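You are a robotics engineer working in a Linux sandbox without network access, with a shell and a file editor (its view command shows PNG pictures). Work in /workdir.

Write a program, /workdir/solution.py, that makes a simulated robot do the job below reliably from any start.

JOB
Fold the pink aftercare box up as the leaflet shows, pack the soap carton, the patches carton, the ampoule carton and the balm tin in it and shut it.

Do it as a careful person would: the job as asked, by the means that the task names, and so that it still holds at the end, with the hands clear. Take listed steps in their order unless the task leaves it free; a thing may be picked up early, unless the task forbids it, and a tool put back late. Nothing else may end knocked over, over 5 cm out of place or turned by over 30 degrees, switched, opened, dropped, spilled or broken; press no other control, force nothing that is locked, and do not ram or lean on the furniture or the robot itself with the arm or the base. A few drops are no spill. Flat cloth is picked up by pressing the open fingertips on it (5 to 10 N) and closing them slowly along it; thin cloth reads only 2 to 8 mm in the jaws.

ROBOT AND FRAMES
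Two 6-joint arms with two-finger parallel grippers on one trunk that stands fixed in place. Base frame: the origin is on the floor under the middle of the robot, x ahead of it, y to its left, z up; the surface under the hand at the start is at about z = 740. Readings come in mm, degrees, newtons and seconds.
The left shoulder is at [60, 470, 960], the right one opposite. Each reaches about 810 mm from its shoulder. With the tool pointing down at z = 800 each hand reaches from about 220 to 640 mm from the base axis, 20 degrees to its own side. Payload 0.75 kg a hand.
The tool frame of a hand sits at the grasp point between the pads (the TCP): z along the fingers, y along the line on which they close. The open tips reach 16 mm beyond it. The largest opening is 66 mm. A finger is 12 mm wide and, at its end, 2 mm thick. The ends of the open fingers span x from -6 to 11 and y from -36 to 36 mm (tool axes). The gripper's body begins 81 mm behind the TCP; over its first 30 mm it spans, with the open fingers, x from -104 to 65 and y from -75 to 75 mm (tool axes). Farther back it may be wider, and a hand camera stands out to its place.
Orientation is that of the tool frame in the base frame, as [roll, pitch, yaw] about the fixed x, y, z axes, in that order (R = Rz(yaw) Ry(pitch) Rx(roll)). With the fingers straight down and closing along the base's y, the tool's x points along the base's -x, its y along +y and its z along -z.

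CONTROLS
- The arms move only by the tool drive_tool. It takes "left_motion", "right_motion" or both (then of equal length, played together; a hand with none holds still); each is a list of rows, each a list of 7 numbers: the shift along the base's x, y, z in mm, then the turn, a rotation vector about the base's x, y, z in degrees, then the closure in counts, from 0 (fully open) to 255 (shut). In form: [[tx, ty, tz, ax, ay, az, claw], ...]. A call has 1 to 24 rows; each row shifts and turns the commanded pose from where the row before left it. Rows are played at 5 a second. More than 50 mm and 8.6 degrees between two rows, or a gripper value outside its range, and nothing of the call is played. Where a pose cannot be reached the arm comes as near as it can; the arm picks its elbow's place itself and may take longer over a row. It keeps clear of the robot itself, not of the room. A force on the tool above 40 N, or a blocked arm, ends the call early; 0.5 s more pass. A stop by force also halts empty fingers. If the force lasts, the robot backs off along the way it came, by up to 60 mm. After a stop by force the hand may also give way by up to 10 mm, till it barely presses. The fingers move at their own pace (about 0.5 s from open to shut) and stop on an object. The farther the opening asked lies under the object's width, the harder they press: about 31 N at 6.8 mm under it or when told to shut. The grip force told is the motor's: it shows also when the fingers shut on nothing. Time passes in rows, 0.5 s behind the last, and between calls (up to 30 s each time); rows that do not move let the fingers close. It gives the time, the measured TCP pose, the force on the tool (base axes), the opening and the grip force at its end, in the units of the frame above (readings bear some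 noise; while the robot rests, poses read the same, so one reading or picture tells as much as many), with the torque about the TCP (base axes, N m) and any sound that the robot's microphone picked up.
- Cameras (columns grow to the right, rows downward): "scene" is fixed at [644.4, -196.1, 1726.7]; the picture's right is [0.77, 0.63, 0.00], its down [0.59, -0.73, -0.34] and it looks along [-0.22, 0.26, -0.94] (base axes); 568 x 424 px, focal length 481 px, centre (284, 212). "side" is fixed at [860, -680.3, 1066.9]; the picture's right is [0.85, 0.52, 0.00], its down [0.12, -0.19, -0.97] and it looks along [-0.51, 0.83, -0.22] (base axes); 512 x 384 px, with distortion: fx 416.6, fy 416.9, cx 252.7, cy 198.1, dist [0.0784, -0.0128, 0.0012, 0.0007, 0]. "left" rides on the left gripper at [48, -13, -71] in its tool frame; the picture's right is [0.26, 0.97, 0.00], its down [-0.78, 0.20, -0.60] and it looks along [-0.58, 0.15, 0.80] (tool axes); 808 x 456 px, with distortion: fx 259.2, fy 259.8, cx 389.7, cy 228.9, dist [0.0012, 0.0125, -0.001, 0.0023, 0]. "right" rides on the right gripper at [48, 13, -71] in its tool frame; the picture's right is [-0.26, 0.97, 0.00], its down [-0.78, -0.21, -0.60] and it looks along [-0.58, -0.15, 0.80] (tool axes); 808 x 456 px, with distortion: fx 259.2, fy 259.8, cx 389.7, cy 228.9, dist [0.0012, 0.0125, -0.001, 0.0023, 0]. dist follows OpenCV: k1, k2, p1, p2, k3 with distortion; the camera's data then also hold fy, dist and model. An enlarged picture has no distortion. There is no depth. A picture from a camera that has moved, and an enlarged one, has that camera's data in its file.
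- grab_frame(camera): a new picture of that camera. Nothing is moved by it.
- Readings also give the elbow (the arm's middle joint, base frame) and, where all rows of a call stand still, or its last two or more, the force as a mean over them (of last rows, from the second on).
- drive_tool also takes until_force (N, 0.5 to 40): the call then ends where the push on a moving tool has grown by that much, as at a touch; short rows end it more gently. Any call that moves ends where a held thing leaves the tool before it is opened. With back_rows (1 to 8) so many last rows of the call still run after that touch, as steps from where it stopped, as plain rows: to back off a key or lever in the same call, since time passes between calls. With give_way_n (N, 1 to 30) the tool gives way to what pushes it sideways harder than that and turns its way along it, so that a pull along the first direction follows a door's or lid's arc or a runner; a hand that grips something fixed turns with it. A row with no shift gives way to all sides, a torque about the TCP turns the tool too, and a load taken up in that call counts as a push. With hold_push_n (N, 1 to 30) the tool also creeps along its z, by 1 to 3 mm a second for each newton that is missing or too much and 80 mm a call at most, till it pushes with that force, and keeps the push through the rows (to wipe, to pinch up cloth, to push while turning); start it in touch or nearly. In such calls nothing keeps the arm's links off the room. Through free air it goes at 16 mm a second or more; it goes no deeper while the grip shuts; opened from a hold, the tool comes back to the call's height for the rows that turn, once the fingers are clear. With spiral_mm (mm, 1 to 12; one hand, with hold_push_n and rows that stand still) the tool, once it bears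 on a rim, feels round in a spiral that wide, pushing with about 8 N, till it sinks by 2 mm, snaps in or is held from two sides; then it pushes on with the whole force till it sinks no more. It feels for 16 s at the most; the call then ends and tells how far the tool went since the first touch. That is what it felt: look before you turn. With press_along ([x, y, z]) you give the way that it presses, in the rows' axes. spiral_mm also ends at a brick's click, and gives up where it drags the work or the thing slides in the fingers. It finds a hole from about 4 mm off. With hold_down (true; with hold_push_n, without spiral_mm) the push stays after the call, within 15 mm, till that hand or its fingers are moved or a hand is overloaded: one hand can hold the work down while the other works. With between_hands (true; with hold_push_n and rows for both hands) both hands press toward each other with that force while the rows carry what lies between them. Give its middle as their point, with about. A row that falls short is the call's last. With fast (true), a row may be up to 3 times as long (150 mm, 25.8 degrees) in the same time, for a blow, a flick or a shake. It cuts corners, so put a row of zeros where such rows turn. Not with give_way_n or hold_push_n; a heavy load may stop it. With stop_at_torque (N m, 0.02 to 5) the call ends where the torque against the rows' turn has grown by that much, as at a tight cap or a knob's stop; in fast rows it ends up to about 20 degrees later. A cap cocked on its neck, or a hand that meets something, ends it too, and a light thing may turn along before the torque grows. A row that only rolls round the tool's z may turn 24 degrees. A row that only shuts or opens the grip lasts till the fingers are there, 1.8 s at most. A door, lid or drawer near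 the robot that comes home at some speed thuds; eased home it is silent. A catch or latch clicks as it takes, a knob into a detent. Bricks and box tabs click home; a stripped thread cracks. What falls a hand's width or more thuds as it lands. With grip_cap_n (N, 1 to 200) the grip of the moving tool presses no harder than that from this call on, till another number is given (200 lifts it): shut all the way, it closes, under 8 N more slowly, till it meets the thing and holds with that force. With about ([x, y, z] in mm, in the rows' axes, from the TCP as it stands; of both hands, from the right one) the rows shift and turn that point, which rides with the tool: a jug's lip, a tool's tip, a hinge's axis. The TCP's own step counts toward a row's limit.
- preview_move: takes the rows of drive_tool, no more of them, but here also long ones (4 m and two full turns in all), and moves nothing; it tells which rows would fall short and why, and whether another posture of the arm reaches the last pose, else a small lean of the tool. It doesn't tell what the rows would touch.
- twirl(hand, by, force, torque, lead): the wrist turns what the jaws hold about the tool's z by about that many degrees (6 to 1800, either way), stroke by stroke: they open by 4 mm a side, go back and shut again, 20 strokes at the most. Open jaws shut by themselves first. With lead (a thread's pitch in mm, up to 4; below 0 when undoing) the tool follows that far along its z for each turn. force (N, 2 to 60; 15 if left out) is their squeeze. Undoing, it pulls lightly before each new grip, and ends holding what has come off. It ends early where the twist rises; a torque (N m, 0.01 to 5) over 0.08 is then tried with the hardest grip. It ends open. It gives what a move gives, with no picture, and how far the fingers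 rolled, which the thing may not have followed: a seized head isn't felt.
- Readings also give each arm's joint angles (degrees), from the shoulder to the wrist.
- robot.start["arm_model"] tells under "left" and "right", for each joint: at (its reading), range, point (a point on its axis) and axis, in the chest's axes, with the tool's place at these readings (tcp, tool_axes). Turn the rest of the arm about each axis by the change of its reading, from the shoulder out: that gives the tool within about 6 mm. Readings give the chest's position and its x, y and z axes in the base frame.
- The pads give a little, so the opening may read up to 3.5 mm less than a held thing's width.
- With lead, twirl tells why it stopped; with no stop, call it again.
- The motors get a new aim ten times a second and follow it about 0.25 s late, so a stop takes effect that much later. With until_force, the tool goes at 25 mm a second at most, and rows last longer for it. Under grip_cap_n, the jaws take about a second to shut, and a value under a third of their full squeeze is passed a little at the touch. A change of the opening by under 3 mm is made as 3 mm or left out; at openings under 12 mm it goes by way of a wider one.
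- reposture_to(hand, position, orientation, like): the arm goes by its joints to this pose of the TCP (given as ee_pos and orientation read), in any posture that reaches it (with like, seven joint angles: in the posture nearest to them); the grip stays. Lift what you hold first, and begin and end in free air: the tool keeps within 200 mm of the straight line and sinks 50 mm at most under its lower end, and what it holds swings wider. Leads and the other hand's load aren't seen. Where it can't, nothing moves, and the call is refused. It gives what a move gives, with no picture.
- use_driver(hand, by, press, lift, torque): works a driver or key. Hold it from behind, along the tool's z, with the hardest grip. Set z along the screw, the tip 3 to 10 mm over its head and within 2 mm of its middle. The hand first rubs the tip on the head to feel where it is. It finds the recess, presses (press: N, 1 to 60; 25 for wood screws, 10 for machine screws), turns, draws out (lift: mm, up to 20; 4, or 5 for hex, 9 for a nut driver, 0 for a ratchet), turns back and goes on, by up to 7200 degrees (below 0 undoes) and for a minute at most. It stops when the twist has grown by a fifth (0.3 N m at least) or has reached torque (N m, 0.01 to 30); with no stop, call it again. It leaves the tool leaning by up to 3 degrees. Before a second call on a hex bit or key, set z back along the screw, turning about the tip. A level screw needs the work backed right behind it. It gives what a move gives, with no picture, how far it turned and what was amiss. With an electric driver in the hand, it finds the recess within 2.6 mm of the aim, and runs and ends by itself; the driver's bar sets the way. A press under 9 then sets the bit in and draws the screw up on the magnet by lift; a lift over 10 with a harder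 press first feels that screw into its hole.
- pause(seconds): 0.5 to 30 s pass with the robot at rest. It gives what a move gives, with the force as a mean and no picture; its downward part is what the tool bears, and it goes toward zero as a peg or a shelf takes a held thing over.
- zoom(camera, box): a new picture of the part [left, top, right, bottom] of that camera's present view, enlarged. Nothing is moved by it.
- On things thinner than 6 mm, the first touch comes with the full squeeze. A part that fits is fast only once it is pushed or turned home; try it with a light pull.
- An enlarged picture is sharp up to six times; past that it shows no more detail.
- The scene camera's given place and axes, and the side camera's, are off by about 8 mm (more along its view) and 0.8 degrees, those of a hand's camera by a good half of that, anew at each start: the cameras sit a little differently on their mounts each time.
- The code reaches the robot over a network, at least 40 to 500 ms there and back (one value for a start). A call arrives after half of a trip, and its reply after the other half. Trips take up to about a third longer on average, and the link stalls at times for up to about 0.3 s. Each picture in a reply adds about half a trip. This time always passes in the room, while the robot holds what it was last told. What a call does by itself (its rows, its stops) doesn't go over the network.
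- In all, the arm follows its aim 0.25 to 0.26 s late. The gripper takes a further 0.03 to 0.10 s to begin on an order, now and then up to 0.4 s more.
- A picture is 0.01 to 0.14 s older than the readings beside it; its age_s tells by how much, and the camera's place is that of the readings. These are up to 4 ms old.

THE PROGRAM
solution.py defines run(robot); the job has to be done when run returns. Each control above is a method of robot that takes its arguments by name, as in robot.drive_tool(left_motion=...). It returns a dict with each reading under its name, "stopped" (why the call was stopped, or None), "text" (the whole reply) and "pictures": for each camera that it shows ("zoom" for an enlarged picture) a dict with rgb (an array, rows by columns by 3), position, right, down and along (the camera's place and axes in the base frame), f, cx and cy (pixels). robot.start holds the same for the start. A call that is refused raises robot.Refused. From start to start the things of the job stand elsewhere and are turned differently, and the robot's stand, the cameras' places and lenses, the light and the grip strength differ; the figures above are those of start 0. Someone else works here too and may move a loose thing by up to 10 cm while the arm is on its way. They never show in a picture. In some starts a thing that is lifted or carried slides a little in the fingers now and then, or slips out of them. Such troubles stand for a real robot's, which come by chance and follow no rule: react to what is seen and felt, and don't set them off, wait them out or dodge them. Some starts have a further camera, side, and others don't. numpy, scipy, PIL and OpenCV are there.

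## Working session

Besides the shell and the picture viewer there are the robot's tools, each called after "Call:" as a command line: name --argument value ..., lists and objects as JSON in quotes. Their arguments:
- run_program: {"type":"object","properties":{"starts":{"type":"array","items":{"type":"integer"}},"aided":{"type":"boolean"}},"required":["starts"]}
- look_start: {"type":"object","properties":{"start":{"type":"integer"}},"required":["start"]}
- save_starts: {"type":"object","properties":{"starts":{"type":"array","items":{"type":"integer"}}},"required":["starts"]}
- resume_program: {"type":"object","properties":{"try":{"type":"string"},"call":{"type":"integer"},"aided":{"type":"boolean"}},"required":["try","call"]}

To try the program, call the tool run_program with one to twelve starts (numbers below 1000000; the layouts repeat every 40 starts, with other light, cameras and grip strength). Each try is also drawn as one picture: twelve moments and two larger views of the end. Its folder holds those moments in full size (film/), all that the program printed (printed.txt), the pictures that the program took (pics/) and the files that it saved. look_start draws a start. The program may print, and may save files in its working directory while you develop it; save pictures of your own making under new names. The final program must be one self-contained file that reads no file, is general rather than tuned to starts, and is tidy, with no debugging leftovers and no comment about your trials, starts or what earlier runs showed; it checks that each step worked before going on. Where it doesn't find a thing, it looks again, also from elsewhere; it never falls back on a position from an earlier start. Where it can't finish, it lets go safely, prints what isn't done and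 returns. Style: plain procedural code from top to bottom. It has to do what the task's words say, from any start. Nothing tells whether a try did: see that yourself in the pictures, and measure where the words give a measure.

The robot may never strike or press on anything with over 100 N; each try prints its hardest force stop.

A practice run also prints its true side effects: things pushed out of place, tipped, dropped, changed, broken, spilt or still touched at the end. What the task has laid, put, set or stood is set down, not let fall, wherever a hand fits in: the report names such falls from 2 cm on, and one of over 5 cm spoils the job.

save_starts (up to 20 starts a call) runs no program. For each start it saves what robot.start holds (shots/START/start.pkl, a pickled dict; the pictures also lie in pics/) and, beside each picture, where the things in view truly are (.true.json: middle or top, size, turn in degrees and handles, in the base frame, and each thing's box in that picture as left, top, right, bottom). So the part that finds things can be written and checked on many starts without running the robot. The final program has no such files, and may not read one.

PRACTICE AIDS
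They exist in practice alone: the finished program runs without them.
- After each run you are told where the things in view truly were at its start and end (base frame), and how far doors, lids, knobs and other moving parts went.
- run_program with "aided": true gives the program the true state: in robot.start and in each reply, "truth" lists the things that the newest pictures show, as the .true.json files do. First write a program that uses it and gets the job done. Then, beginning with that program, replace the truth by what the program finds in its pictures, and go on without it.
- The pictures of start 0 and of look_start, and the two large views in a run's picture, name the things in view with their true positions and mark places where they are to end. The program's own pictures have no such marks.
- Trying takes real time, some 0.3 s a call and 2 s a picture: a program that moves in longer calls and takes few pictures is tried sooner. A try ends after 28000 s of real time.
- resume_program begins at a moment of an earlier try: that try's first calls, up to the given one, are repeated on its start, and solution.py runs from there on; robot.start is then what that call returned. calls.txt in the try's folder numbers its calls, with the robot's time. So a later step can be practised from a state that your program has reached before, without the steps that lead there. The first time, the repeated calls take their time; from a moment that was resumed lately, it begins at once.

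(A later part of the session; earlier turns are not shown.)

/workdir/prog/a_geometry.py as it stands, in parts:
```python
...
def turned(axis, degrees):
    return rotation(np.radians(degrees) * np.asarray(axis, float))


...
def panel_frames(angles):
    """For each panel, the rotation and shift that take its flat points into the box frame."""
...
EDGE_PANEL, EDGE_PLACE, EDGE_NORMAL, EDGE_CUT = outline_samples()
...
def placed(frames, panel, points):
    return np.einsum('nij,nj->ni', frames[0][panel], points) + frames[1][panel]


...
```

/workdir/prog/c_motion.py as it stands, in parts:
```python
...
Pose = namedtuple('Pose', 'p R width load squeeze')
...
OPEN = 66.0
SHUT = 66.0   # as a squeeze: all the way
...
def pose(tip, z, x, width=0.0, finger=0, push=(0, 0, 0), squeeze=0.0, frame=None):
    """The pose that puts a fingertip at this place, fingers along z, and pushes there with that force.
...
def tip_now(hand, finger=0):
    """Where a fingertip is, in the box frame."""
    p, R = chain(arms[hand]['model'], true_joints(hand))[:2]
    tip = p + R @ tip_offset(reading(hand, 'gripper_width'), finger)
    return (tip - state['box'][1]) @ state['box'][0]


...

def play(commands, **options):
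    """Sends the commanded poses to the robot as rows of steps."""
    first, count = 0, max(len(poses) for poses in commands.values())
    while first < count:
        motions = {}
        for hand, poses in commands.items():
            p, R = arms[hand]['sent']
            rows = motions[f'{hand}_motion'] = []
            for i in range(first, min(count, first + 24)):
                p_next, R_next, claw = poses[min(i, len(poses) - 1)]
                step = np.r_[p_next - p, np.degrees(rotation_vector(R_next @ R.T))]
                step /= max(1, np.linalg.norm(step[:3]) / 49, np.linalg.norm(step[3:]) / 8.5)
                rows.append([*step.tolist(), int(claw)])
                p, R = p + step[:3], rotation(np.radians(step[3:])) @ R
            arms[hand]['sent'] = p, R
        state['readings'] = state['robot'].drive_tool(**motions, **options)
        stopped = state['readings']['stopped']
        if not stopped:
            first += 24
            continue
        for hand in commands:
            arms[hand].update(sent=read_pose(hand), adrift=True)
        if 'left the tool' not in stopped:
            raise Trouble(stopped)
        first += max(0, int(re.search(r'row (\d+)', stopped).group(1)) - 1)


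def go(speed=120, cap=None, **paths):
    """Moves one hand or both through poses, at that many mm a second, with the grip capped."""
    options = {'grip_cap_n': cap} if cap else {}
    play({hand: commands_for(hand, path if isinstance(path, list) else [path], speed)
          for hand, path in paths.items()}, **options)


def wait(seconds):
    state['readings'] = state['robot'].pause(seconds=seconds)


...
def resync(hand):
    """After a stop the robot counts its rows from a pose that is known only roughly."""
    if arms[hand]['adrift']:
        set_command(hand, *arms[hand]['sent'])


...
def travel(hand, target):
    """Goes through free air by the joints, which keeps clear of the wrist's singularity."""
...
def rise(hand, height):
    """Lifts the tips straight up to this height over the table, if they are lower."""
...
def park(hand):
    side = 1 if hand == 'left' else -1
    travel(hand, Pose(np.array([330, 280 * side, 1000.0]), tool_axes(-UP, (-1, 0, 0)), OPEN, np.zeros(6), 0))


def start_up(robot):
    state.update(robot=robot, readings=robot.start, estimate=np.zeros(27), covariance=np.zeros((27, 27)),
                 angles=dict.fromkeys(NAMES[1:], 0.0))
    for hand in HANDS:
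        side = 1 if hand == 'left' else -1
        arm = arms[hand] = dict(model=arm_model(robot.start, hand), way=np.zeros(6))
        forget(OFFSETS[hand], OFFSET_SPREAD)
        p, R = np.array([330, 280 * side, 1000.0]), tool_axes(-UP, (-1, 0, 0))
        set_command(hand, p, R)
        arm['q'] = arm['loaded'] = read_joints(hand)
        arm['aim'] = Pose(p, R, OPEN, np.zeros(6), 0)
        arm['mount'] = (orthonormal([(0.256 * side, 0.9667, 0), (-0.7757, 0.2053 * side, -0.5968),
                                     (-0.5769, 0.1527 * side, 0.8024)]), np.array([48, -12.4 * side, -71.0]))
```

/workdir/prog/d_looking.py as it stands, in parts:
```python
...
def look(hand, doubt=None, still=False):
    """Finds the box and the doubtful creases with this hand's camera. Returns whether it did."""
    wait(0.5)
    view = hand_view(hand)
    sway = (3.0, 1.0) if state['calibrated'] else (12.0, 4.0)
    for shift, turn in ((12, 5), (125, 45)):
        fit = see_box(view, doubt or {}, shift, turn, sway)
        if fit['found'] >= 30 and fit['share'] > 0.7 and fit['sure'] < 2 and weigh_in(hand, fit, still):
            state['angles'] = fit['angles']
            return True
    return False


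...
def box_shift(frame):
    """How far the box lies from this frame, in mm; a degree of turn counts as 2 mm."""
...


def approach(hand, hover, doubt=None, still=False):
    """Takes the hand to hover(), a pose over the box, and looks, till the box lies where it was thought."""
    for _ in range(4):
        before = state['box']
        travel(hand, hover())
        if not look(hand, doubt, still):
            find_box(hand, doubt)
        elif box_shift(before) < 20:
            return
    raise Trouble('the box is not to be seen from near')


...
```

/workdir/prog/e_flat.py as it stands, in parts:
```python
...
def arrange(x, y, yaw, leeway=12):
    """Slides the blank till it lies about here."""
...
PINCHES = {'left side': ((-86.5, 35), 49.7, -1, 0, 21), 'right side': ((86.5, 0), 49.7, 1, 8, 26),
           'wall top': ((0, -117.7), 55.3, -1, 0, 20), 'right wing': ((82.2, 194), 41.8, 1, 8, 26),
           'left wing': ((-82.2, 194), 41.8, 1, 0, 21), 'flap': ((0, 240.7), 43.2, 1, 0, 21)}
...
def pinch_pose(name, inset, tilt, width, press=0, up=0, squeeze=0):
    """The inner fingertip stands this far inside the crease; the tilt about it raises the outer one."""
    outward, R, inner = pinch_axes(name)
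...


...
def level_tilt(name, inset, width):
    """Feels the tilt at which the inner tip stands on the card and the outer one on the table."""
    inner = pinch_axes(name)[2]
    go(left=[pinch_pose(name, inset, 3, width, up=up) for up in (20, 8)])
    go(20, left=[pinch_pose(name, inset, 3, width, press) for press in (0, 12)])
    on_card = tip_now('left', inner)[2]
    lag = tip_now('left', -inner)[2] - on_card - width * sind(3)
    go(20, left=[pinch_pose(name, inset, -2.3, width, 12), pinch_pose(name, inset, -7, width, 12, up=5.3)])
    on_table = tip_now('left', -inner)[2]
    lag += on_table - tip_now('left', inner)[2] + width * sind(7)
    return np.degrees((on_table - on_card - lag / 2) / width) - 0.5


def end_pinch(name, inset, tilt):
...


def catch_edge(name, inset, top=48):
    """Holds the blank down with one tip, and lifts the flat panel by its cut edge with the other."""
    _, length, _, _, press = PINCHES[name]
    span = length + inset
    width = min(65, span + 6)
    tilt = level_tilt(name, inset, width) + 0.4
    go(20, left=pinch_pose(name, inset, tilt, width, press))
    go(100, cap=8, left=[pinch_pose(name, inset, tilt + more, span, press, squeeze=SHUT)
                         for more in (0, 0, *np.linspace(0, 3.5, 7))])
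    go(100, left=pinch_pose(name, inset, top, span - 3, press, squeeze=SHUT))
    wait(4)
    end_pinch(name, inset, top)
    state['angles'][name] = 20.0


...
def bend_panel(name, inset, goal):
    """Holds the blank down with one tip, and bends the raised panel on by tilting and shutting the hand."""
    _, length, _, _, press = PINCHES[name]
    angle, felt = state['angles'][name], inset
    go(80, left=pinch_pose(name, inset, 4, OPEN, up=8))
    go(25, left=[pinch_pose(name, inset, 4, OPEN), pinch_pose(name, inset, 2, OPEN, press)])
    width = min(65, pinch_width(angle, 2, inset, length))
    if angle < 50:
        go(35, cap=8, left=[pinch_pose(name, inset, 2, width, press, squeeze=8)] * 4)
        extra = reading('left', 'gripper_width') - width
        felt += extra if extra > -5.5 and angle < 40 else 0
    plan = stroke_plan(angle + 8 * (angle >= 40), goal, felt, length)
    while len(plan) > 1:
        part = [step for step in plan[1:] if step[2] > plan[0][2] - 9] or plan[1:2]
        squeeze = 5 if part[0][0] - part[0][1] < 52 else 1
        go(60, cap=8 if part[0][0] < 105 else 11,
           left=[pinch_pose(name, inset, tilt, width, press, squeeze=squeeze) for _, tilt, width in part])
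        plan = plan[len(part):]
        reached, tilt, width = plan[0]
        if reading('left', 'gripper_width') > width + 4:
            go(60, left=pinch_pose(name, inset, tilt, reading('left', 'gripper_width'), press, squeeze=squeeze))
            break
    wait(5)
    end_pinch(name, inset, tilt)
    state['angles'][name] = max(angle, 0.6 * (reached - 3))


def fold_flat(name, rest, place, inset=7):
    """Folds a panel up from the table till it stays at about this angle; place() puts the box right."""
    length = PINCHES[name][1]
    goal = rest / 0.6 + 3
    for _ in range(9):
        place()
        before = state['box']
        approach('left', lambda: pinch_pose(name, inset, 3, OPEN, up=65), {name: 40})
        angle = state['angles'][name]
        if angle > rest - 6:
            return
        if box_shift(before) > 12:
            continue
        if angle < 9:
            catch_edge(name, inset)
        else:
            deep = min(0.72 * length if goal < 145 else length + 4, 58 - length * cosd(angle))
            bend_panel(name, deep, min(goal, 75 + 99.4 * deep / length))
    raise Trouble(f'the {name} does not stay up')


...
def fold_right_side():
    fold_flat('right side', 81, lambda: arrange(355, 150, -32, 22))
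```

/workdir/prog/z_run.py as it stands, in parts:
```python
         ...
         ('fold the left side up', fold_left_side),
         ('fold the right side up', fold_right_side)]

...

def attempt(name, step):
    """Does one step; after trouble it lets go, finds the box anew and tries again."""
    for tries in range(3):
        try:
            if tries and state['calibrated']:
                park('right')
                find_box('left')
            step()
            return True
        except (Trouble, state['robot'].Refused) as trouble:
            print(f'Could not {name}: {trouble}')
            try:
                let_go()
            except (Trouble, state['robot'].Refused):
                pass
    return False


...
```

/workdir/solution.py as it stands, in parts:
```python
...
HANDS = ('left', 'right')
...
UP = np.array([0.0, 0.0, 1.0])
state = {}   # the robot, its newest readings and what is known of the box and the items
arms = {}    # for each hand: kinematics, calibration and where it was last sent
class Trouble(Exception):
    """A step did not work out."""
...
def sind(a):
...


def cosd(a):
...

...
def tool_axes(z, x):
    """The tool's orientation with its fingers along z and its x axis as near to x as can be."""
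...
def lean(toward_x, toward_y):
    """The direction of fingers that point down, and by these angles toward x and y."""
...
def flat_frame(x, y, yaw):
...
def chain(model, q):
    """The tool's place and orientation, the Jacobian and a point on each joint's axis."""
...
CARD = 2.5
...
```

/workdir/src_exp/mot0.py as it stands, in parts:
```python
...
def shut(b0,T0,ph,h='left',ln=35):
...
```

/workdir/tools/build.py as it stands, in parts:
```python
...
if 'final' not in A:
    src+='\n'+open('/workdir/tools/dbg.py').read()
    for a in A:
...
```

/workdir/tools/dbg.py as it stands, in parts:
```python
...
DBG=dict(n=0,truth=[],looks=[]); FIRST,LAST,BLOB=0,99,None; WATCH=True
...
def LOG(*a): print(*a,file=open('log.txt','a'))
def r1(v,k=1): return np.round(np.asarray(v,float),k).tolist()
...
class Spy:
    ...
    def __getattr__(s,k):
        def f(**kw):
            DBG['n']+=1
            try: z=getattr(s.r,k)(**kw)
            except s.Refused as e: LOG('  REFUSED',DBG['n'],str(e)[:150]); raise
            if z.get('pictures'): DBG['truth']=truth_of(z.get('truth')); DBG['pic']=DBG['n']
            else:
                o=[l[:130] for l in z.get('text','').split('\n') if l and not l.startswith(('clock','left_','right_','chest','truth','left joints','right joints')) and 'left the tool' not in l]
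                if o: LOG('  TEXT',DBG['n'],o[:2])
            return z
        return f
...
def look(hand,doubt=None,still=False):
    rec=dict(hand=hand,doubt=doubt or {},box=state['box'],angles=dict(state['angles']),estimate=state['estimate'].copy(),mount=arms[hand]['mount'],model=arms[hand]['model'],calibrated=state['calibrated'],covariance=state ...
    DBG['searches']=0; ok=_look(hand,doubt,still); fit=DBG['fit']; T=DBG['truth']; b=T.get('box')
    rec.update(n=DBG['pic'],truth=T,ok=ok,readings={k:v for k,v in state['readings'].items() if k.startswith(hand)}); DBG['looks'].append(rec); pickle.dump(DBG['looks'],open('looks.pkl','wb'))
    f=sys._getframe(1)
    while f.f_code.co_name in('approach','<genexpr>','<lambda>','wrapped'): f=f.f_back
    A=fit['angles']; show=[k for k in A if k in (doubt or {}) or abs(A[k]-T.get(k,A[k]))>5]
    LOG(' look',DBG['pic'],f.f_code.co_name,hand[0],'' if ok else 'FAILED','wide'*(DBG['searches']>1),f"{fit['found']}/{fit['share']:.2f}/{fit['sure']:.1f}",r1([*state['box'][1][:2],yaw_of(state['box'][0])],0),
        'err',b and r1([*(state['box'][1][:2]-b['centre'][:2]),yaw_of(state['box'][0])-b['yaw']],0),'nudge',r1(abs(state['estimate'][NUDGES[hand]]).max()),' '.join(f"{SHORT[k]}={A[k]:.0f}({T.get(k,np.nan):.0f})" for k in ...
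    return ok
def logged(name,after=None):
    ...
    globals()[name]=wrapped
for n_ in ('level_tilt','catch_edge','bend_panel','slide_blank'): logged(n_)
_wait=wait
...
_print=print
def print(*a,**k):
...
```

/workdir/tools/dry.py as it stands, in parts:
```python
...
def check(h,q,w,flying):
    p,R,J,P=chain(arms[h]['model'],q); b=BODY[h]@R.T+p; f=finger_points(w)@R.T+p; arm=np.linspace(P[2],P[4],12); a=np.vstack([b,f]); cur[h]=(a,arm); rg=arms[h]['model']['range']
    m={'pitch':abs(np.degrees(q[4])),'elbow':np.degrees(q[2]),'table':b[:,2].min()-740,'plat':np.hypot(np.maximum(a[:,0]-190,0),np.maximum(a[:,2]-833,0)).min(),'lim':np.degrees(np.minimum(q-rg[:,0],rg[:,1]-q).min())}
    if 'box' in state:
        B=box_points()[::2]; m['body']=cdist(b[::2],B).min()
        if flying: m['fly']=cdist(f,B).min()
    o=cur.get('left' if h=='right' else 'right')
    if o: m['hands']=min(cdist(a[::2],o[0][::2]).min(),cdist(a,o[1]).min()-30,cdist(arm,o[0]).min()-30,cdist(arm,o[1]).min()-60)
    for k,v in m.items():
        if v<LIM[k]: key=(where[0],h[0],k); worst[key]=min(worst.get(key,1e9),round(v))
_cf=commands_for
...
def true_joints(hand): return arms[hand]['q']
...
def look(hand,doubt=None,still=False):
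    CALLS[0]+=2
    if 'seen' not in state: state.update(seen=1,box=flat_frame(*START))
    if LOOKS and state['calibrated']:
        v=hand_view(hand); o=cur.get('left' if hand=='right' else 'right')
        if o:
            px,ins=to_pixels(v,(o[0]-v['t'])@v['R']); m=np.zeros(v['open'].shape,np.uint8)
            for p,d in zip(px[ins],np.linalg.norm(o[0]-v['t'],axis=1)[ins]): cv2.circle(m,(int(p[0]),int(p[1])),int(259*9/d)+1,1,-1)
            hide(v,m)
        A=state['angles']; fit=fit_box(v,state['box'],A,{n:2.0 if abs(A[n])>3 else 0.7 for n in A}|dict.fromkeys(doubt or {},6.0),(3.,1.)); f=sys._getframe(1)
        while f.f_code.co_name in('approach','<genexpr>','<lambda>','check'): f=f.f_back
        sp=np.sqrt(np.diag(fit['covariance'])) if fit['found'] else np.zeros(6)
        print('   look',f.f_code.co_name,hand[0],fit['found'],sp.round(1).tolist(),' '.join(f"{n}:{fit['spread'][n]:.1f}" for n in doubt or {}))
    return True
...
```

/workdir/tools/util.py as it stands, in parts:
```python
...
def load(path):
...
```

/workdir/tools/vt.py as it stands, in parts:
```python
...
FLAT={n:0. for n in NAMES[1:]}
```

```bash
cd /workdir && grep -h "pin('left'" runs/03[3-6]_start5/solution.py | grep -v "^def" | cut -c1-200; python - <<'E'
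import re
p='/workdir/prog/c_motion.py'; s=open(p).read()
s=s.replace('''        if 'left the tool' not in stopped:
            raise Trouble(stopped)
''','''        if 'left the tool' not in stopped:
            for hand in commands:
                take_stock(hand)
            raise Trouble(stopped)
''')
s=s.replace('''def play(commands, **options):''','''def take_stock(hand):
    """Lets the next move begin where the hand has got to."""
    arm = arms[hand]
    arm['q'] = arm['loaded'] = true_joints(hand)
    arm['aim'] = Pose(*chain(arm['model'], arm['q'])[:2], reading(hand, 'gripper_width'), np.zeros(6), 0)


def play(commands, **options):''')
open(p,'w').write(s)
p='/workdir/prog/d_looking.py'; s=open(p).read()
s=s.replace("fit['sure'] < 2 and","fit['sure'] < 5 and")
open(p,'w').write(s)
p='/workdir/prog/e_flat.py'; s=open(p).read()
s=s.replace("""           'wall top': ((0, -117.7), 55.3, -1, 0, 20), 'right""","""           'inner wall': ((0, -124.5), 48.5, -1, 0, 20), 'right""")
s=s.replace("""    go(left=[pinch_pose(name, inset, 3, width, up=up) for up in (20, 8)])""","""    go(left=[pinch_pose(name, inset, 3, width, up=up) for up in (70, 8)])""")
s=s.replace("""    go(80, left=pinch_pose(name, inset, 4, OPEN, up=8))""","""    go(80, left=[pinch_pose(name, inset, 4, OPEN, up=up) for up in (70, 8)])""")
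s=s.replace("""    go(100, left=pinch_pose(name, inset, top, span - 3, press, squeeze=SHUT))
    wait(4)
    end_pinch(name, inset, top)""","""    go(100, left=pinch_pose(name, inset, 48, span - 3, 16, squeeze=SHUT))
    wait(4)
    end_pinch(name, inset, 48)""").replace("def catch_edge(name, inset, top=48):","def catch_edge(name, inset):")
s=s.replace("""def fold_flat(name""","""def look_at_panel(name, span=40):
    \"\"\"Takes the left hand over a panel, to where it shows against the table, and tells whether the box was in place.\"\"\"
    before = state['box']
    approach('left', lambda: pinch_pose(name, 75, 3, OPEN, up=90), {name: span})
    return box_shift(before) < 12


def fold_flat(name""")
s=s.replace("""        before = state['box']
        approach('left', lambda: pinch_pose(name, inset, 3, OPEN, up=65), {name: 40})
        angle""","""        in_place = look_at_panel(name)
        angle""").replace("""        if box_shift(before) > 12:
            continue""","""        if not in_place:
            continue""")
s=s.replace("arrange(355, 150, -32, 22)","arrange(365, 158, -32, 22)")
open(p,'w').write(s)
E
cat > prog/f_front.py <<'E'


# ---------------------------------------------------------------- the ears

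# For each ear: its corner of the box, the hand that folds it, how that hand leans inward along x
# and along y (at the start and at the end), the height of its tip and how far it bends the ear.
EARS = {'right front ear': ((1, -1), 'right', (4, -14), (8, 20), 14, 132),
        'left front ear': ((-1, -1), 'right', (-6, -14), (3, 20), 16, 132),
        'left back ear': ((-1, 1), 'left', (4, -14), (8, 27), 14, 138),
        'right back ear': ((1, 1), 'left', (4, -14), (8, 27), 14, 138)}


def ear_pose(name, angle, push=0, up=0):
    """The outer finger lies against the ear, low down and near its end."""
    (sx, sy), _, x_leans, y_leans, height, _ = EARS[name]
    z = lean(-sx * np.interp(angle, (60, 130), x_leans), -sy * np.interp(angle, (0, 70), y_leans))
    along = np.array([-sx * sind(angle), sy * cosd(angle), 0])
    normal = np.array([sx * cosd(angle), sy * sind(angle), 0])
    bulk = np.array([(side * (5 + 0.32 * back), -sx * y, -back) for back in (0, 30) for side in (-1, 1)
                     for y in (0.1 * back, 2 + 0.47 * back)]) @ tool_axes(z, (0, -1, 0)).T
    tip = np.array([sx * 88.5, sy * 63.3, height + up]) + 45 * along + (1.2 - (bulk @ normal).min()) * normal
    return pose(tip, z, (0, -1, 0), 30, -sx, -push * normal)


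def fold_ear(name):
    """Swings an ear in till it stays across the box."""
    (sx, sy), hand, _, _, _, goal = EARS[name]
    for _ in range(4):
        approach(hand, lambda: pose((sx * 55, sy * 90, 125), lean(0, -sy * 8), (0, -1, 0), OPEN), {name: 50})
        angle = state['angles'][name]
        if angle > 70:
            return
        start = min(angle - 18, 50)
        go(**{hand: [ear_pose(name, start, up=70), ear_pose(name, start)]})
        go(40, **{hand: [ear_pose(name, now, np.interp(now - angle, (0, 20, 70), (0, 1, 2)))
                         for now in np.linspace(angle, goal, 9)]})
        wait(5)
        go(60, **{hand: [ear_pose(name, now) for now in (110, 90, 70, 55)] + [ear_pose(name, 55, up=70)]})
        resync(hand)
        state['angles'][name] = 70.0
    raise Trouble(f'the {name} does not stay in')


def pin(spot, z):
    """The left hand holds the floor down at this spot."""
    def at(up, press=0, width=0):
        return pose((*spot, CARD + 2 + up), z, (0, -1, 0), width, push=-press * UP)

    before = state['box']
    approach('left', lambda: at(110, width=OPEN))
    if box_shift(before) > 20:
        raise Trouble('the box has been moved')
    go(left=[at(80), at(12)])
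    go(25, left=[at(0), at(0, 18)])


def unpin():
    go(left=arms['left']['aim']._replace(load=np.zeros(6)))
    rise('left', 95)


def fold_front_ears():
    arrange(372, 108, -31, 14)
    pin((-5, 45), lean(10, -22))
    fold_ear('right front ear')
    fold_ear('left front ear')
    park('right')
    unpin()


# ---------------------------------------------------------------- the front wall

GRIP_X = np.array([8.0, 0, 0])   # the right hand works on the front wall a little right of its middle
FRONT = ('front wall', 'wall top', 'inner wall')


def slope(angle):
    """The direction that rises from the box's y axis by this angle."""
    return np.array([0, cosd(angle), sind(angle)])


def front_point(wall, total, r):
    """The point on the inner wall's outer face, r from its crease; total is the sum of the three creases."""
    return (GRIP_X + (0, -66.5, 1.2) + 51.2 * slope(180 - wall) + 6.8 * slope(180 - (wall + total) / 2)
            + r * slope(180 - total) + 1.2 * slope(270 - total))


def front_angles():
    return state['angles']['front wall'], sum(state['angles'][name] for name in FRONT)


def look_at_front(doubt):
    approach('right', lambda: pose((8, -115, 135), lean(0, 12), (-1, 0, 0), OPEN), doubt)


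def loosen_inner_wall():
    """Creases the inner wall so that a fingertip fits under its edge."""
    for _ in range(6):
        arrange(372, 108, -31, 20)
        in_place = look_at_panel('inner wall', 25)
        if front_angles()[1] > 13:
            return
        if in_place:
            catch_edge('inner wall', 8)
            state['angles'].update({'wall top': 6.0, 'inner wall': 12.0})
    raise Trouble('the inner wall does not come up')


def raise_front():
    """The near finger of the right hand lifts the inner wall's edge, and the front wall with it."""
    def at(wall, total, push=0, off=(0, 0, 0)):
        share = np.clip((total - 76) / 30, 0, 1)
        tip = (1 - share) * (front_point(wall, total, 48.5) - 11 * slope(112)) + share * front_point(wall, total, 38)
        return pose(np.maximum(tip, (-np.inf, -np.inf, 3)) + off, lean(0, 16), (-1, 0, 0), 30, -1, push * slope(90 - total))

    wall, total = front_angles()
    go(right=[at(wall, total, off=(0, -10, 70)), at(wall, total, off=(0, -10, 10))])
    go(30, right=[at(wall, total, off=(0, -10, 0)), at(wall, total, off=(0, 1, 0))])
    go(40, right=[at(0.54 * now - 8, now, 1.5) for now in (30, 45, 60, 75, 90) if now > total]
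       + [at(0.45 * now, now, 2.5) for now in (110, 130, 150, 170)])
    wait(5)
    go(60, right=[at(0.45 * now, now) for now in (150, 130, 110)] + [at(50, 110, off=(0, -15, 40))])
    resync('right')
    state['angles'].update(zip(FRONT, (50.0, 18.0, 22.0)))


def wall_pose(height, down=0, width=9, squeeze=0):
    """The right hand's fingers stand on either side of the doubled front wall."""
    return pose(GRIP_X + (0, -63, height), lean(0, 2), (-1, 0, 0), width, push=-down * UP, squeeze=squeeze)


def roll_front():
    """The far finger rolls the inner wall in, and both then pinch it against the front wall."""
    def at(wall, total, tilt, push=0, slack=None, down=0, off=(0, 0, 0)):
        tip = front_point(wall, total, 36)
        width = OPEN if slack is None else front_point(90, total, 36)[1] + 68 + slack
        return pose(tip + off, lean(0, tilt), (-1, 0, 0), width, 1, push * slope(90 - total) - down * UP)

    wall, total = front_angles()
    total = min(total, 180)
    clear = 12 * slope(270 - total)
    go(right=[at(wall, total, 16, off=clear + (0, -3, 40)), at(wall, total, 16, off=clear + (0, 0, 4))])
    go(40, right=[at(np.interp(now, (total, 195), (wall, 84)), now, np.interp(now, (130, 200), (16, 8)), 3)
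                  for now in np.linspace(total + 10, 195, 6)])
    wait(2)
    go(30, right=at(86, 210, 6, 4, 6))
    go(30, cap=10, right=[at(90, now, 2, 2, 4, 10) for now in (225, 240, 255)])
    go(30, cap=20, right=[wall_pose(20, 5, squeeze=SHUT)] * 8)
    go(30, cap=10, right=[wall_pose(20, 5, squeeze=SHUT)] * 6)
    go(30, cap=12, right=[wall_pose(12, 6, squeeze=SHUT)] * 6)


def press_tabs_home():
    """While the right hand pinches the doubled wall, the left presses on its ridge."""
    def at(height, press=0):
        return pose((-68, -62.5, height), lean(21, -10), (0, -1, 0), push=-press * UP)

    aside = pose((-110, 30, 115), lean(21, -10), (0, -1, 0))
    unpin()
    go(left=[aside, at(90), at(68)])
    go(25, left=[at(56)] + [at(54, press) for press in (5, 10, 15, 20, 24) for _ in range(3)])
    wait(2)
    go(left=[at(56), at(90), aside])
    go(30, right=wall_pose(14, squeeze=SHUT))
    inside = pose(GRIP_X + (0, -43, 16), lean(0, 2), (-1, 0, 0), 40, 1)
    go(30, right=[inside, inside])
    rise('right', 90)
    state['angles'].update(zip(FRONT, (90.0, 84.0, 96.0)))
    state['angles'].update(dict.fromkeys(('left side', 'right side', 'left front ear', 'right front ear'), 89.0))


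def fold_front():
    """Raises the front wall and rolls the inner wall in over the ears, till its tabs hold."""
    if front_angles()[0] < 20:
        loosen_inner_wall()
    arrange(368, 100, -31, 16)
    for _ in range(3):
        pin((-45, 50), lean(10, -22))
        look_at_front({'inner wall': 20} if front_angles()[0] < 20 else {'front wall': 25, 'inner wall': 40})
        if front_angles()[0] < 30:
            raise_front()
            look_at_front({'front wall': 20, 'inner wall': 25})
        if front_angles()[0] < 30:
            raise Trouble('the front wall does not come up')
        roll_front()
        press_tabs_home()
        look_at_front({'front wall': 45})
        if front_angles()[0] > 83:
            return
        state['angles'].update({'wall top': 45.0, 'inner wall': 50.0})
        park('right')
    raise Trouble('the tabs do not hold')
E
cat > prog/g_back.py <<'E'


# ---------------------------------------------------------------- the back wall and the lid

def hold_front():
    """The right hand takes the box by its doubled front wall."""
    approach('right', lambda: wall_pose(130, width=OPEN))
    go(right=wall_pose(80, width=30))
    go(60, right=wall_pose(22, width=30))
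    go(30, cap=25, right=[wall_pose(22, squeeze=SHUT)] * 3)
    if not 4 < reading('right', 'gripper_width') < 13:
        raise Trouble('the front wall is not in the hand')


def carry(x, y, yaw, down=12):
    """Slides the held box to this place, and holds it down there."""
    go(30, right=wall_pose(22, squeeze=SHUT))
    state['box'] = flat_frame(x, y, yaw)
    go(40, right=[wall_pose(22, squeeze=SHUT), wall_pose(22, down, squeeze=SHUT)])


def let_front_go():
    go(30, right=wall_pose(22, squeeze=SHUT))
    go(60, right=[wall_pose(22, width=30)] * 4 + [wall_pose(85, width=30)])
    resync('right')


def shift_box(x, y, yaw, leeway):
    """Moves the box, once its front wall stands, unless it lies about here already."""
    if box_shift(flat_frame(x, y, yaw)) > leeway:
        park('left')
        hold_front()
        carry(x, y, yaw, 0)
        let_front_go()
        park('right')


def fold_back_ears():
    park('left')
    hold_front()
    carry(364, 106, -18)
    fold_ear('left back ear')
    fold_ear('right back ear')
    let_front_go()
    park('right')


def fold_wings():
    for name in ('right wing', 'left wing'):
        fold_flat(name, 88, lambda: shift_box(364, 106, -18, 25), 5)


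def fold_flap():
    """The flap is creased only part of the way: its spring against the front wall keeps the lid shut."""
    fold_flat('flap', 55, lambda: shift_box(364, 106, -18, 25))


def lid_point(wall, total, r, out=0):
    """The point r along the lid and that far off its middle plane, on the outside."""
    return np.array([0, 66.5, 1.2]) + 51 * slope(wall) + r * slope(total) + out * slope(total - 90)


def lid_angles():
    return state['angles']['back wall'], state['angles']['back wall'] + state['angles']['lid']


def look_at_lid(span):
    approach('left', lambda: pose((-40, 170, 250), lean(15, -5), (-1, 0, 0), OPEN), {'back wall': span, 'lid': span, 'flap': 15})


def lift_lid():
    """The left hand lifts the lid by its flap, so far that it stays off the table."""
    def at(total, width, out=0, squeeze=0):
        way = 0.87 * total + state['angles']['flap']
        tip = lid_point(0.58 * total, total, 123.2) + (24 + out) * slope(way)
        return pose(tip, -slope(way - 0.1 * total), (-1, 0, 0), width, squeeze=squeeze)

    start = lid_angles()[1]
    travel('left', at(start, 30, 70))
    go(60, left=at(start, 30))
    go(30, cap=15, left=[at(start, 3, squeeze=SHUT)] * 2)
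    go(60, left=[at(total, 3, squeeze=SHUT) for total in np.linspace(start, 66, 8)])
    wait(4)
    go(60, left=[at(total, 3, squeeze=SHUT) for total in np.linspace(66, 35, 4)])
    go(60, left=[at(35, 30)] * 4 + [at(35, 30, 60)])
    resync('left')
    state['angles'].update({'back wall': 18.0, 'lid': 14.0})


def push_lid_up():
    """The shut fingers of the left hand get under the lid, and push it up till the back wall stands."""
    wall, start = lid_angles()

    def at(total, push=0, off=(0, 0, 0)):
        tilt = np.clip(113 - total, 22, 48)
        out = 1.2 + max(0, 38 * np.tan(np.radians(108 - tilt - total))) * (total < 100)
        across = slope(-tilt)
        tip = lid_point(np.interp(total, (start, 108), (wall, 64)), total, np.interp(total, (100, 150), (85, 92)), out)
        tip += 5 * across * np.sign(across @ slope(total - 90))
        return pose(tip + off, lean(0, -tilt), (0, -1, 0), push=push * slope(total + 90))

    behind = 45 * slope(max(start, 35) - 15) + (0, 15, 0)
    rise('left', 220)
    travel('left', at(start, off=behind + 110 * UP))
    go(left=[at(start, off=behind - 5 * UP), at(start, off=8 * slope(start - 90))])
    go(50, left=[at(total, 1.5) for total in np.linspace(start, 108, 8)])
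    wait(5)
    go(60, left=[at(total) for total in (95, 80, 65, 55)] + [at(55, off=(0, 55, 20)), at(55, off=(0, 55, 120))])
    resync('left')
    state['angles'].update({'back wall': 35.0, 'lid': 16.0})


def raise_back():
    """Creases the back wall and the lid, which then stand half open."""
    park('left')
    hold_front()
    carry(364, 106, -18)
    for _ in range(5):
        look_at_lid(20)
        wall, total = lid_angles()
        if wall > 27 and total > 42:
            park('left')
            carry(*PACKING_PLACE, 0)
            return let_front_go()
        lift_lid() if total < 24 else push_lid_up()
    raise Trouble('the back wall does not come up')
E
cat > prog/h_pack.py <<'E'


# ---------------------------------------------------------------- packing

PACKING_PLACE = (318, 30, -46)
E
python - <<'E'
p='/workdir/prog/z_run.py'; s=open(p).read()
s=s.replace("""         ('fold the right side up', fold_right_side)]""","""         ('fold the right side up', fold_right_side),
         ('fold the front ears in', fold_front_ears),
         ('roll the front wall in', fold_front),
         ('fold the back ears in', fold_back_ears),
         ('crease the wings', fold_wings),
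         ('crease the flap', fold_flap),
         ('fold the back wall up', raise_back)]""")
old=s[s.index("    for hand in HANDS:\n        arm = arms[hand]"):s.index("def attempt")]
s=s.replace(old,"""    for hand in HANDS:
        take_stock(hand)
        here = arms[hand]['aim']
        here = here._replace(width=min(OPEN, here.width + 25))
        go(40, **{hand: [here] * 5 + [here._replace(p=here.p - 55 * here.R[:, 2])]})
        rise(hand, 130)


""")
open(p,'w').write(s)
E
cat > tools/dry_extra.py <<'E'
_fe=fold_ear
_look=look
def look(hand,doubt=None,still=False):
    for n in EARS:
        if state['angles'][n]==70: state['angles'][n]=80.
    return _look(hand,doubt,still)
_rd=reading
def reading(hand,name): return _rd(hand,name)
E
LOOKS=1 python tools/dry.py 2>&1 | grep -v "look_at_panel\|arrange\|slide_blank l"
```

```text
    pin('left',(0,45),0,16,(lean(0,-22),(0,-1,0)))
    pin('left',(0,45),0,16,(lean(0,-22),(0,-1,0))); truth(); mark('iw')
    pin('left',(0,45),0,18,(lean(0,-22),(0,-1,0))); truth(); mark('pin')
   look look l 134 [0.7, 0.4, 1.6, 0.7, 0.5, 0.2] 
   look look l 117 [1.2, 0.6, 1.2, 0.5, 0.7, 0.3] 
   look look l 188 [0.3, 0.3, 0.5, 0.2, 0.3, 0.1] left side:1.4
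   look look l 179 [0.3, 0.4, 0.4, 0.2, 0.3, 0.1] left side:2.7
   look look l 184 [0.5, 0.4, 0.4, 0.2, 0.3, 0.1] left side:1.1
   look look l 192 [0.5, 0.4, 0.5, 0.2, 0.3, 0.1] left side:0.8
   look look l 123 [0.5, 1.4, 1.1, 0.4, 0.6, 0.2] right side:1.5
   look look l 114 [0.6, 0.9, 0.9, 0.4, 0.5, 0.2] right side:2.8
   look look l 114 [0.7, 1.0, 0.9, 0.4, 0.5, 0.3] right side:1.8
   look look l 120 [0.8, 1.9, 1.2, 0.4, 0.6, 0.2] right side:1.2
   look look l 113 [1.1, 0.6, 1.4, 0.6, 0.6, 0.2] 
   look look l 106 [1.3, 0.6, 2.1, 0.7, 0.7, 0.3] 
   look look l 152 [0.9, 0.8, 1.2, 0.4, 0.3, 0.2] 
   look look r 131 [0.5, 0.6, 1.1, 0.4, 0.7, 0.1] right front ear:0.7
   look look r 147 [0.4, 0.8, 1.1, 0.3, 0.7, 0.1] right front ear:0.9
   look look r 161 [0.6, 0.4, 0.9, 0.3, 0.5, 0.2] left front ear:0.6
   look look r 177 [0.4, 0.4, 0.8, 0.2, 0.4, 0.2] left front ear:0.8
fold the front ears in 177 fold_ear<fold_front_ears r plat=5
   look look l 103 [0.7, 0.5, 0.8, 0.4, 0.5, 0.2] inner wall:2.8
   look look l 102 [0.6, 0.4, 0.6, 0.4, 0.5, 0.2] inner wall:4.3
   look look l 165 [0.8, 0.7, 1.2, 0.4, 0.4, 0.2] 
   look look r 148 [0.6, 0.3, 1.0, 0.3, 0.6, 0.2] inner wall:3.2
   look look r 125 [1.2, 0.9, 1.8, 0.5, 0.7, 0.2] front wall:1.8 inner wall:3.8
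   look look r 124 [1.6, 0.6, 1.9, 0.5, 0.6, 0.3] front wall:1.4
roll the front wall in 230 roll_front<fold_front r lim=4 | roll_front<fold_front r body=7 | press_tabs_home<fold_front l hands=13 | press_tabs_home<fold_front r lim=7 | press_tabs_home<fold_front r body=8
   look look r 75 [1.5, 1.4, 2.1, 0.6, 0.8, 0.3] 
   look look l 150 [1.1, 0.4, 1.3, 0.5, 0.5, 0.2] left back ear:0.8
   look look l 163 [0.6, 0.3, 1.2, 0.5, 0.4, 0.1] left back ear:6.0
   look look l 188 [1.1, 0.4, 1.2, 0.5, 0.4, 0.2] right back ear:0.7
   look look l 194 [0.5, 0.3, 1.0, 0.4, 0.3, 0.1] right back ear:6.0
fold the back ears in 262 hold_front<fold_back_ears r lim=7 | carry<fold_back_ears r lim=7 | fold_ear<fold_back_ears l hands=17
   look look l 270 [0.3, 0.2, 0.5, 0.3, 0.2, 0.1] right wing:1.4
   look look l 266 [0.3, 0.2, 0.5, 0.3, 0.2, 0.1] right wing:3.3
   look look l 271 [0.3, 0.2, 0.5, 0.3, 0.2, 0.1] right wing:0.8
   look look l 270 [0.4, 0.2, 0.5, 0.3, 0.2, 0.1] right wing:0.6
   look look l 110 [1.3, 0.3, 1.6, 0.7, 0.6, 0.3] left wing:1.7
   look look l 110 [1.3, 0.3, 1.6, 0.7, 0.6, 0.3] left wing:3.2
   look look l 110 [1.2, 0.3, 1.5, 0.7, 0.5, 0.2] left wing:1.1
   look look l 108 [1.2, 0.3, 1.5, 0.7, 0.5, 0.3] left wing:1.0
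   look look l 97 [1.7, 0.5, 2.0, 0.7, 0.7, 0.4] flap:2.1
   look look l 95 [1.7, 0.5, 2.0, 0.7, 0.6, 0.4] flap:2.9
   look look l 95 [1.7, 0.6, 2.0, 0.7, 0.7, 0.4] flap:1.5
   look look r 109 [1.2, 1.3, 2.0, 0.6, 0.8, 0.2] 
   look look l 178 [1.2, 0.8, 1.8, 0.7, 0.7, 0.4] back wall:2.2 lid:2.7 flap:1.8
   look look l 174 [0.8, 0.5, 1.7, 0.7, 0.5, 0.3] back wall:1.9 lid:2.4 flap:1.2
   look look l 206 [1.1, 0.7, 1.7, 0.7, 0.4, 0.2] back wall:1.4 lid:1.9 flap:0.9
calls 411
```

```bash
cd /workdir && sed -i 's/pose((sx \* 55, sy \* 90, 125), lean(0, -sy \* 8)/pose((sx * 55, sy * 65 - 25, 125), lean(0, -sy * 8)/' prog/f_front.py && sed -i "s/'lim':np.degrees(np.minimum(q-rg\[:,0\],rg\[:,1\]-q).min())}/'lim':np.degrees(np.minimum(q-rg[:,0],rg[:,1]-q).min())}; jl=np.minimum(q-rg[:,0],rg[:,1]-q).argmin()/; s/key=(where\[0\],h\[0\],k)/key=(where[0],h[0],k+str(jl)*(k=='lim'))/" tools/dry.py && sed -i "s/in('approach','<genexpr>','<lambda>','check')/in('approach','<genexpr>','<lambda>','look')/" tools/dry.py && LOOKS=1 python tools/dry.py 2>&1 | grep -v "look_at_panel\|arrange\|slide_blank l" | tail -n +2 | cut -c1-400
```

```text
   look fold_ear r 131 [0.5, 0.6, 1.1, 0.4, 0.7, 0.1] right front ear:0.7
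   look fold_ear r 147 [0.4, 0.8, 1.1, 0.3, 0.7, 0.1] right front ear:0.9
   look fold_ear r 161 [0.6, 0.4, 0.9, 0.3, 0.5, 0.2] left front ear:0.6
   look fold_ear r 177 [0.4, 0.4, 0.8, 0.2, 0.4, 0.2] left front ear:0.8
fold the front ears in 177 fold_ear<fold_front_ears r plat=5
   look pin l 165 [0.8, 0.7, 1.2, 0.4, 0.4, 0.2] 
   look look_at_front r 148 [0.6, 0.3, 1.0, 0.3, 0.6, 0.2] inner wall:3.2
   look look_at_front r 125 [1.2, 0.9, 1.8, 0.5, 0.7, 0.2] front wall:1.8 inner wall:3.8
   look look_at_front r 124 [1.6, 0.6, 1.9, 0.5, 0.6, 0.3] front wall:1.4
roll the front wall in 230 roll_front<fold_front r lim1=4 | roll_front<fold_front r body=7 | press_tabs_home<fold_front l hands=13 | press_tabs_home<fold_front r lim1=7 | press_tabs_home<fold_front r body=8
   look hold_front r 75 [1.5, 1.4, 2.1, 0.6, 0.8, 0.3] 
   look fold_ear l 149 [0.9, 1.1, 1.6, 0.5, 0.5, 0.3] left back ear:1.0
   look fold_ear l 166 [0.7, 0.9, 1.6, 0.5, 0.4, 0.2] left back ear:1.1
   look fold_ear l 167 [1.0, 0.7, 1.5, 0.5, 0.3, 0.2] right back ear:1.7
   look fold_ear l 193 [0.6, 0.6, 1.5, 0.5, 0.3, 0.2] right back ear:0.9
fold the back ears in 262 hold_front<fold_back_ears r lim1=7 | carry<fold_back_ears r lim1=7 | fold_ear<fold_back_ears l hands=17 | let_front_go<fold_back_ears r hands=20 | travel<park<fold_back_ears r hands=19
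   look hold_front r 109 [1.2, 1.3, 2.0, 0.6, 0.8, 0.2] 
   look look_at_lid l 178 [1.2, 0.8, 1.8, 0.7, 0.7, 0.4] back wall:2.2 lid:2.7 flap:1.8
   look look_at_lid l 174 [0.8, 0.5, 1.7, 0.7, 0.5, 0.3] back wall:1.9 lid:2.4 flap:1.2
   look look_at_lid l 206 [1.1, 0.7, 1.7, 0.7, 0.4, 0.2] back wall:1.4 lid:1.9 flap:0.9
calls 411
```

```bash
cd /workdir && cat > tools/clear.py <<'E'
exec(open('/workdir/tools/vt.py').read())
L=[]
for s in range(40):
    T={}
    for f in glob.glob(f'/workdir/shots/{s}/pics/*.true.json'):
        j=json.load(open(f)); j=j if isinstance(j,list) else j.get('things',j)
        for t in j: T[t['name']]=t
    L.append(T)
def dist(P,t,half):
    d=(P[:,:2]-t['centre'][:2])@turned(UP,t['yaw'])[:2,:2]; e=np.abs(d)-half; return (np.linalg.norm(np.maximum(e,0),axis=1)+np.minimum(e.max(1),0)).min()
def clear(place,ang):
    fr=panel_frames({**FLAT,**ang}); B=flat_frame(*place); P=placed(fr,EDGE_PANEL,EDGE_PLACE); P=P[P[:,2]<30]@B[0].T+B[1]
    d=sorted(round(dist(P,[t for n,t in T.items() if n.endswith('board')][0],(100,110))) for T in L); print(place,d[:6],'v min',round(((P[:,0]+P[:,1])/1.414).min()))
if __name__=='__main__':
    print([n for n in L[0] if 'box' not in n])
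    A={}; clear((372,165,-32),A); clear((365,158,-32),A)
    A={'left side':80,'right side':80}
    for p in ((372,108,-31),(376,92,-31),(376,100,-28),(376,100,-25),(368,100,-31)): clear(p,A)
    A.update({'left front ear':80,'right front ear':80})
    for p in ((376,92,-31),(368,100,-31),(368,92,-31)): clear(p,A)
    A.update({'front wall':90,'wall top':85,'inner wall':95}); clear((364,106,-18),A); clear((364,100,-18),A)
    A.update({'left back ear':80,'right back ear':80,'left wing':90,'right wing':90,'back wall':35,'lid':16}); clear((318,30,-46),A); clear((365,85,-42),A)
E
python tools/clear.py
```

```text
['soap carton', 'patches carton', 'ampoule carton', 'balm tin', 'aftercare board']Traceback (most recent call last):
  File "/workdir/tools/clear.py", line 16, in <module>
    A={}; clear((372,165,-32),A); clear((365,158,-32),A)
          ~~~~~^^^^^^^^^^^^^^^^^
  File "/workdir/tools/clear.py", line 13, in clear
    d=sorted(round(dist(P,[t for n,t in T.items() if n.endswith('board')][0],(100,110))) for T in L); print(place,d[:6],'v min',round(((P[:,0]+P[:,1])/1.414).min()))
  File "/workdir/tools/clear.py", line 13, in <genexpr>
    d=sorted(round(dist(P,[t for n,t in T.items() if n.endswith('board')][0],(100,110))) for T in L); print(place,d[:6],'v min',round(((P[:,0]+P[:,1])/1.414).min()))
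                          ~~~~~~~~~~~~~~~~~~~~~~~~~~~~~~~~~~~~~~~~~~~~~~~^^^
IndexError: list index out of range
```

```bash
cd /workdir && sed -i "s/(100,110))) for T in L)/(100,110))) for T in L if 'aftercare board' in T)/" tools/clear.py && python tools/clear.py; python - <<'E'
import glob,json
for s in (0,):
    for f in glob.glob(f'/workdir/shots/{s}/pics/*scene.true.json'):
        j=json.load(open(f)); j=j if isinstance(j,list) else j.get('things',j)
        for t in j:
            if 'box' not in t['name']: print(t)
E
```

```text
['soap carton', 'patches carton', 'ampoule carton', 'balm tin', 'aftercare board']
(372, 165, -32) [20, 30, 30, 36, 37, 39] v min 194
(365, 158, -32) [16, 27, 31, 35, 37, 38] v min 184
(372, 108, -31) [7, 7, 22, 25, 29, 32] v min 153
(376, 92, -31) [-5, -2, 10, 11, 15, 17] v min 144
(376, 100, -28) [-4, -3, 9, 10, 14, 19] v min 149
(376, 100, -25) [-7, -7, 1, 6, 7, 11] v min 148
(368, 100, -31) [2, 7, 21, 21, 26, 29] v min 144
(376, 92, -31) [-2, -2, 12, 14, 17, 22] v min 144
(368, 100, -31) [7, 9, 23, 25, 28, 33] v min 144
(368, 92, -31) [2, 2, 19, 20, 24, 28] v min 139
(364, 106, -18) [32, 37, 41, 43, 44, 46] v min 233
(364, 100, -18) [26, 33, 35, 39, 40, 42] v min 229
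(318, 30, -46) [14, 19, 34, 37, 37, 41] v min 172
(365, 85, -42) [12, 24, 37, 38, 40, 45] v min 243
{'name': 'soap carton', 'centre': [454.0, -73.0, 758.0], 'size': [62.0, 42.0, 20.0], 'yaw': -62.0, 'tilt': 0, 'foot_top_z': [748.0, 768.0], 'box': [232, 251, 259, 285]}
{'name': 'patches carton', 'centre': [599.0, -109.0, 757.0], 'size': [66.0, 46.0, 18.0], 'yaw': -62.0, 'tilt': 0, 'foot_top_z': [748.0, 766.0], 'box': [276, 308, 305, 346]}
{'name': 'ampoule carton', 'centre': [551.0, -21.0, 757.0], 'size': [70.0, 30.0, 19.0], 'yaw': -62.0, 'tilt': 0, 'foot_top_z': [748.0, 767.0], 'box': [289, 259, 309, 297]}
{'name': 'balm tin', 'centre': [502.0, -161.0, 757.0], 'size': [46.0, 46.0, 18.0], 'yaw': -62.0, 'tilt': 0, 'foot_top_z': [748.0, 766.0], 'box': [223, 304, 247, 329]}
{'name': 'aftercare board', 'centre': [527.0, -91.0, 744.0], 'size': [200.0, 220.0, 8.0], 'yaw': -62.0, 'tilt': 0, 'foot_top_z': [740.0, 748.0], 'box': [204, 242, 328, 359]}
```

```bash
cd /workdir && sed -i "s/'right', (-6, -14), (3, 20), 16, 132)/'right', (-9, -14), (3, 20), 17, 132)/; s/arrange(372, 108, -31, 14)/arrange(*FRONT_PLACE, 12)/; s/arrange(372, 108, -31, 20)/arrange(*FRONT_PLACE, 20)/; s/arrange(368, 100, -31, 16)/arrange(*FRONT_PLACE, 12)/" prog/f_front.py && sed -i 's/^# For each ear: its corner/FRONT_PLACE = (369, 99, -31)   # where the box lies while its front is folded\n\n&/' prog/f_front.py && python - <<'E'
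p='/workdir/tools/dbg.py'; s=open(p).read()
s=s.replace("""                if o: LOG('  TEXT',DBG['n'],o[:2])
""","""                o=[l for l in o if not l.startswith('stops so far')]
                if o: LOG('  TEXT',DBG['n'],o[:2])
                if 'box' in state and 'aim' in arms.get('right',{}):
                    state['readings']=z; f=sys._getframe(1)
                    while f.f_code.co_name in('go','play','wait','set_command','resync'): f=f.f_back
                    hs=[h for h in HANDS if h+'_motion' in kw] or HANDS
                    _print(DBG['n'],f.f_code.co_name,'STOP'*bool(z['stopped']),*[f"{h[0]} {r1(tip_now(h))} off {r1((chain(arms[h]['model'],true_joints(h))[0]-arms[h]['aim'].p)@state['box'][0])} F {r1(reading(h,'wrist_force')@state['box'][0],0)} w {reading(h,'gripper_width')}/{arms[h]['aim'].width:.0f} g {reading(h,'grip_force')}" for h in hs],file=open('trace.txt','a'))
""")
s=s.replace("for n_ in ('level_tilt','catch_edge','bend_panel','slide_blank'): logged(n_)","for n_ in ('level_tilt','bend_panel','slide_blank','raise_front','roll_front','press_tabs_home','lift_lid','push_lid_up'): logged(n_)")
s=s.replace("in('approach','<genexpr>','<lambda>','wrapped')","in('approach','<genexpr>','<lambda>','wrapped','look_at_panel','look_at_front','look_at_lid')")
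s=s.replace("    LOG(' look',DBG['pic']","    if rec['calibrated'] or not ok: LOG(' look',DBG['pic']")
open(p,'w').write(s)
E
python tools/dry.py | cut -c1-400; python tools/build.py
```

```text
fold the front ears in 177 fold_ear<fold_front_ears r plat=4
roll the front wall in 230 roll_front<fold_front r lim1=8 | roll_front<fold_front r body=7 | press_tabs_home<fold_front l hands=13 | press_tabs_home<fold_front r body=8
fold the back ears in 262 fold_ear<fold_back_ears l hands=17 | let_front_go<fold_back_ears r hands=20 | travel<park<fold_back_ears r hands=19
calls 411
```

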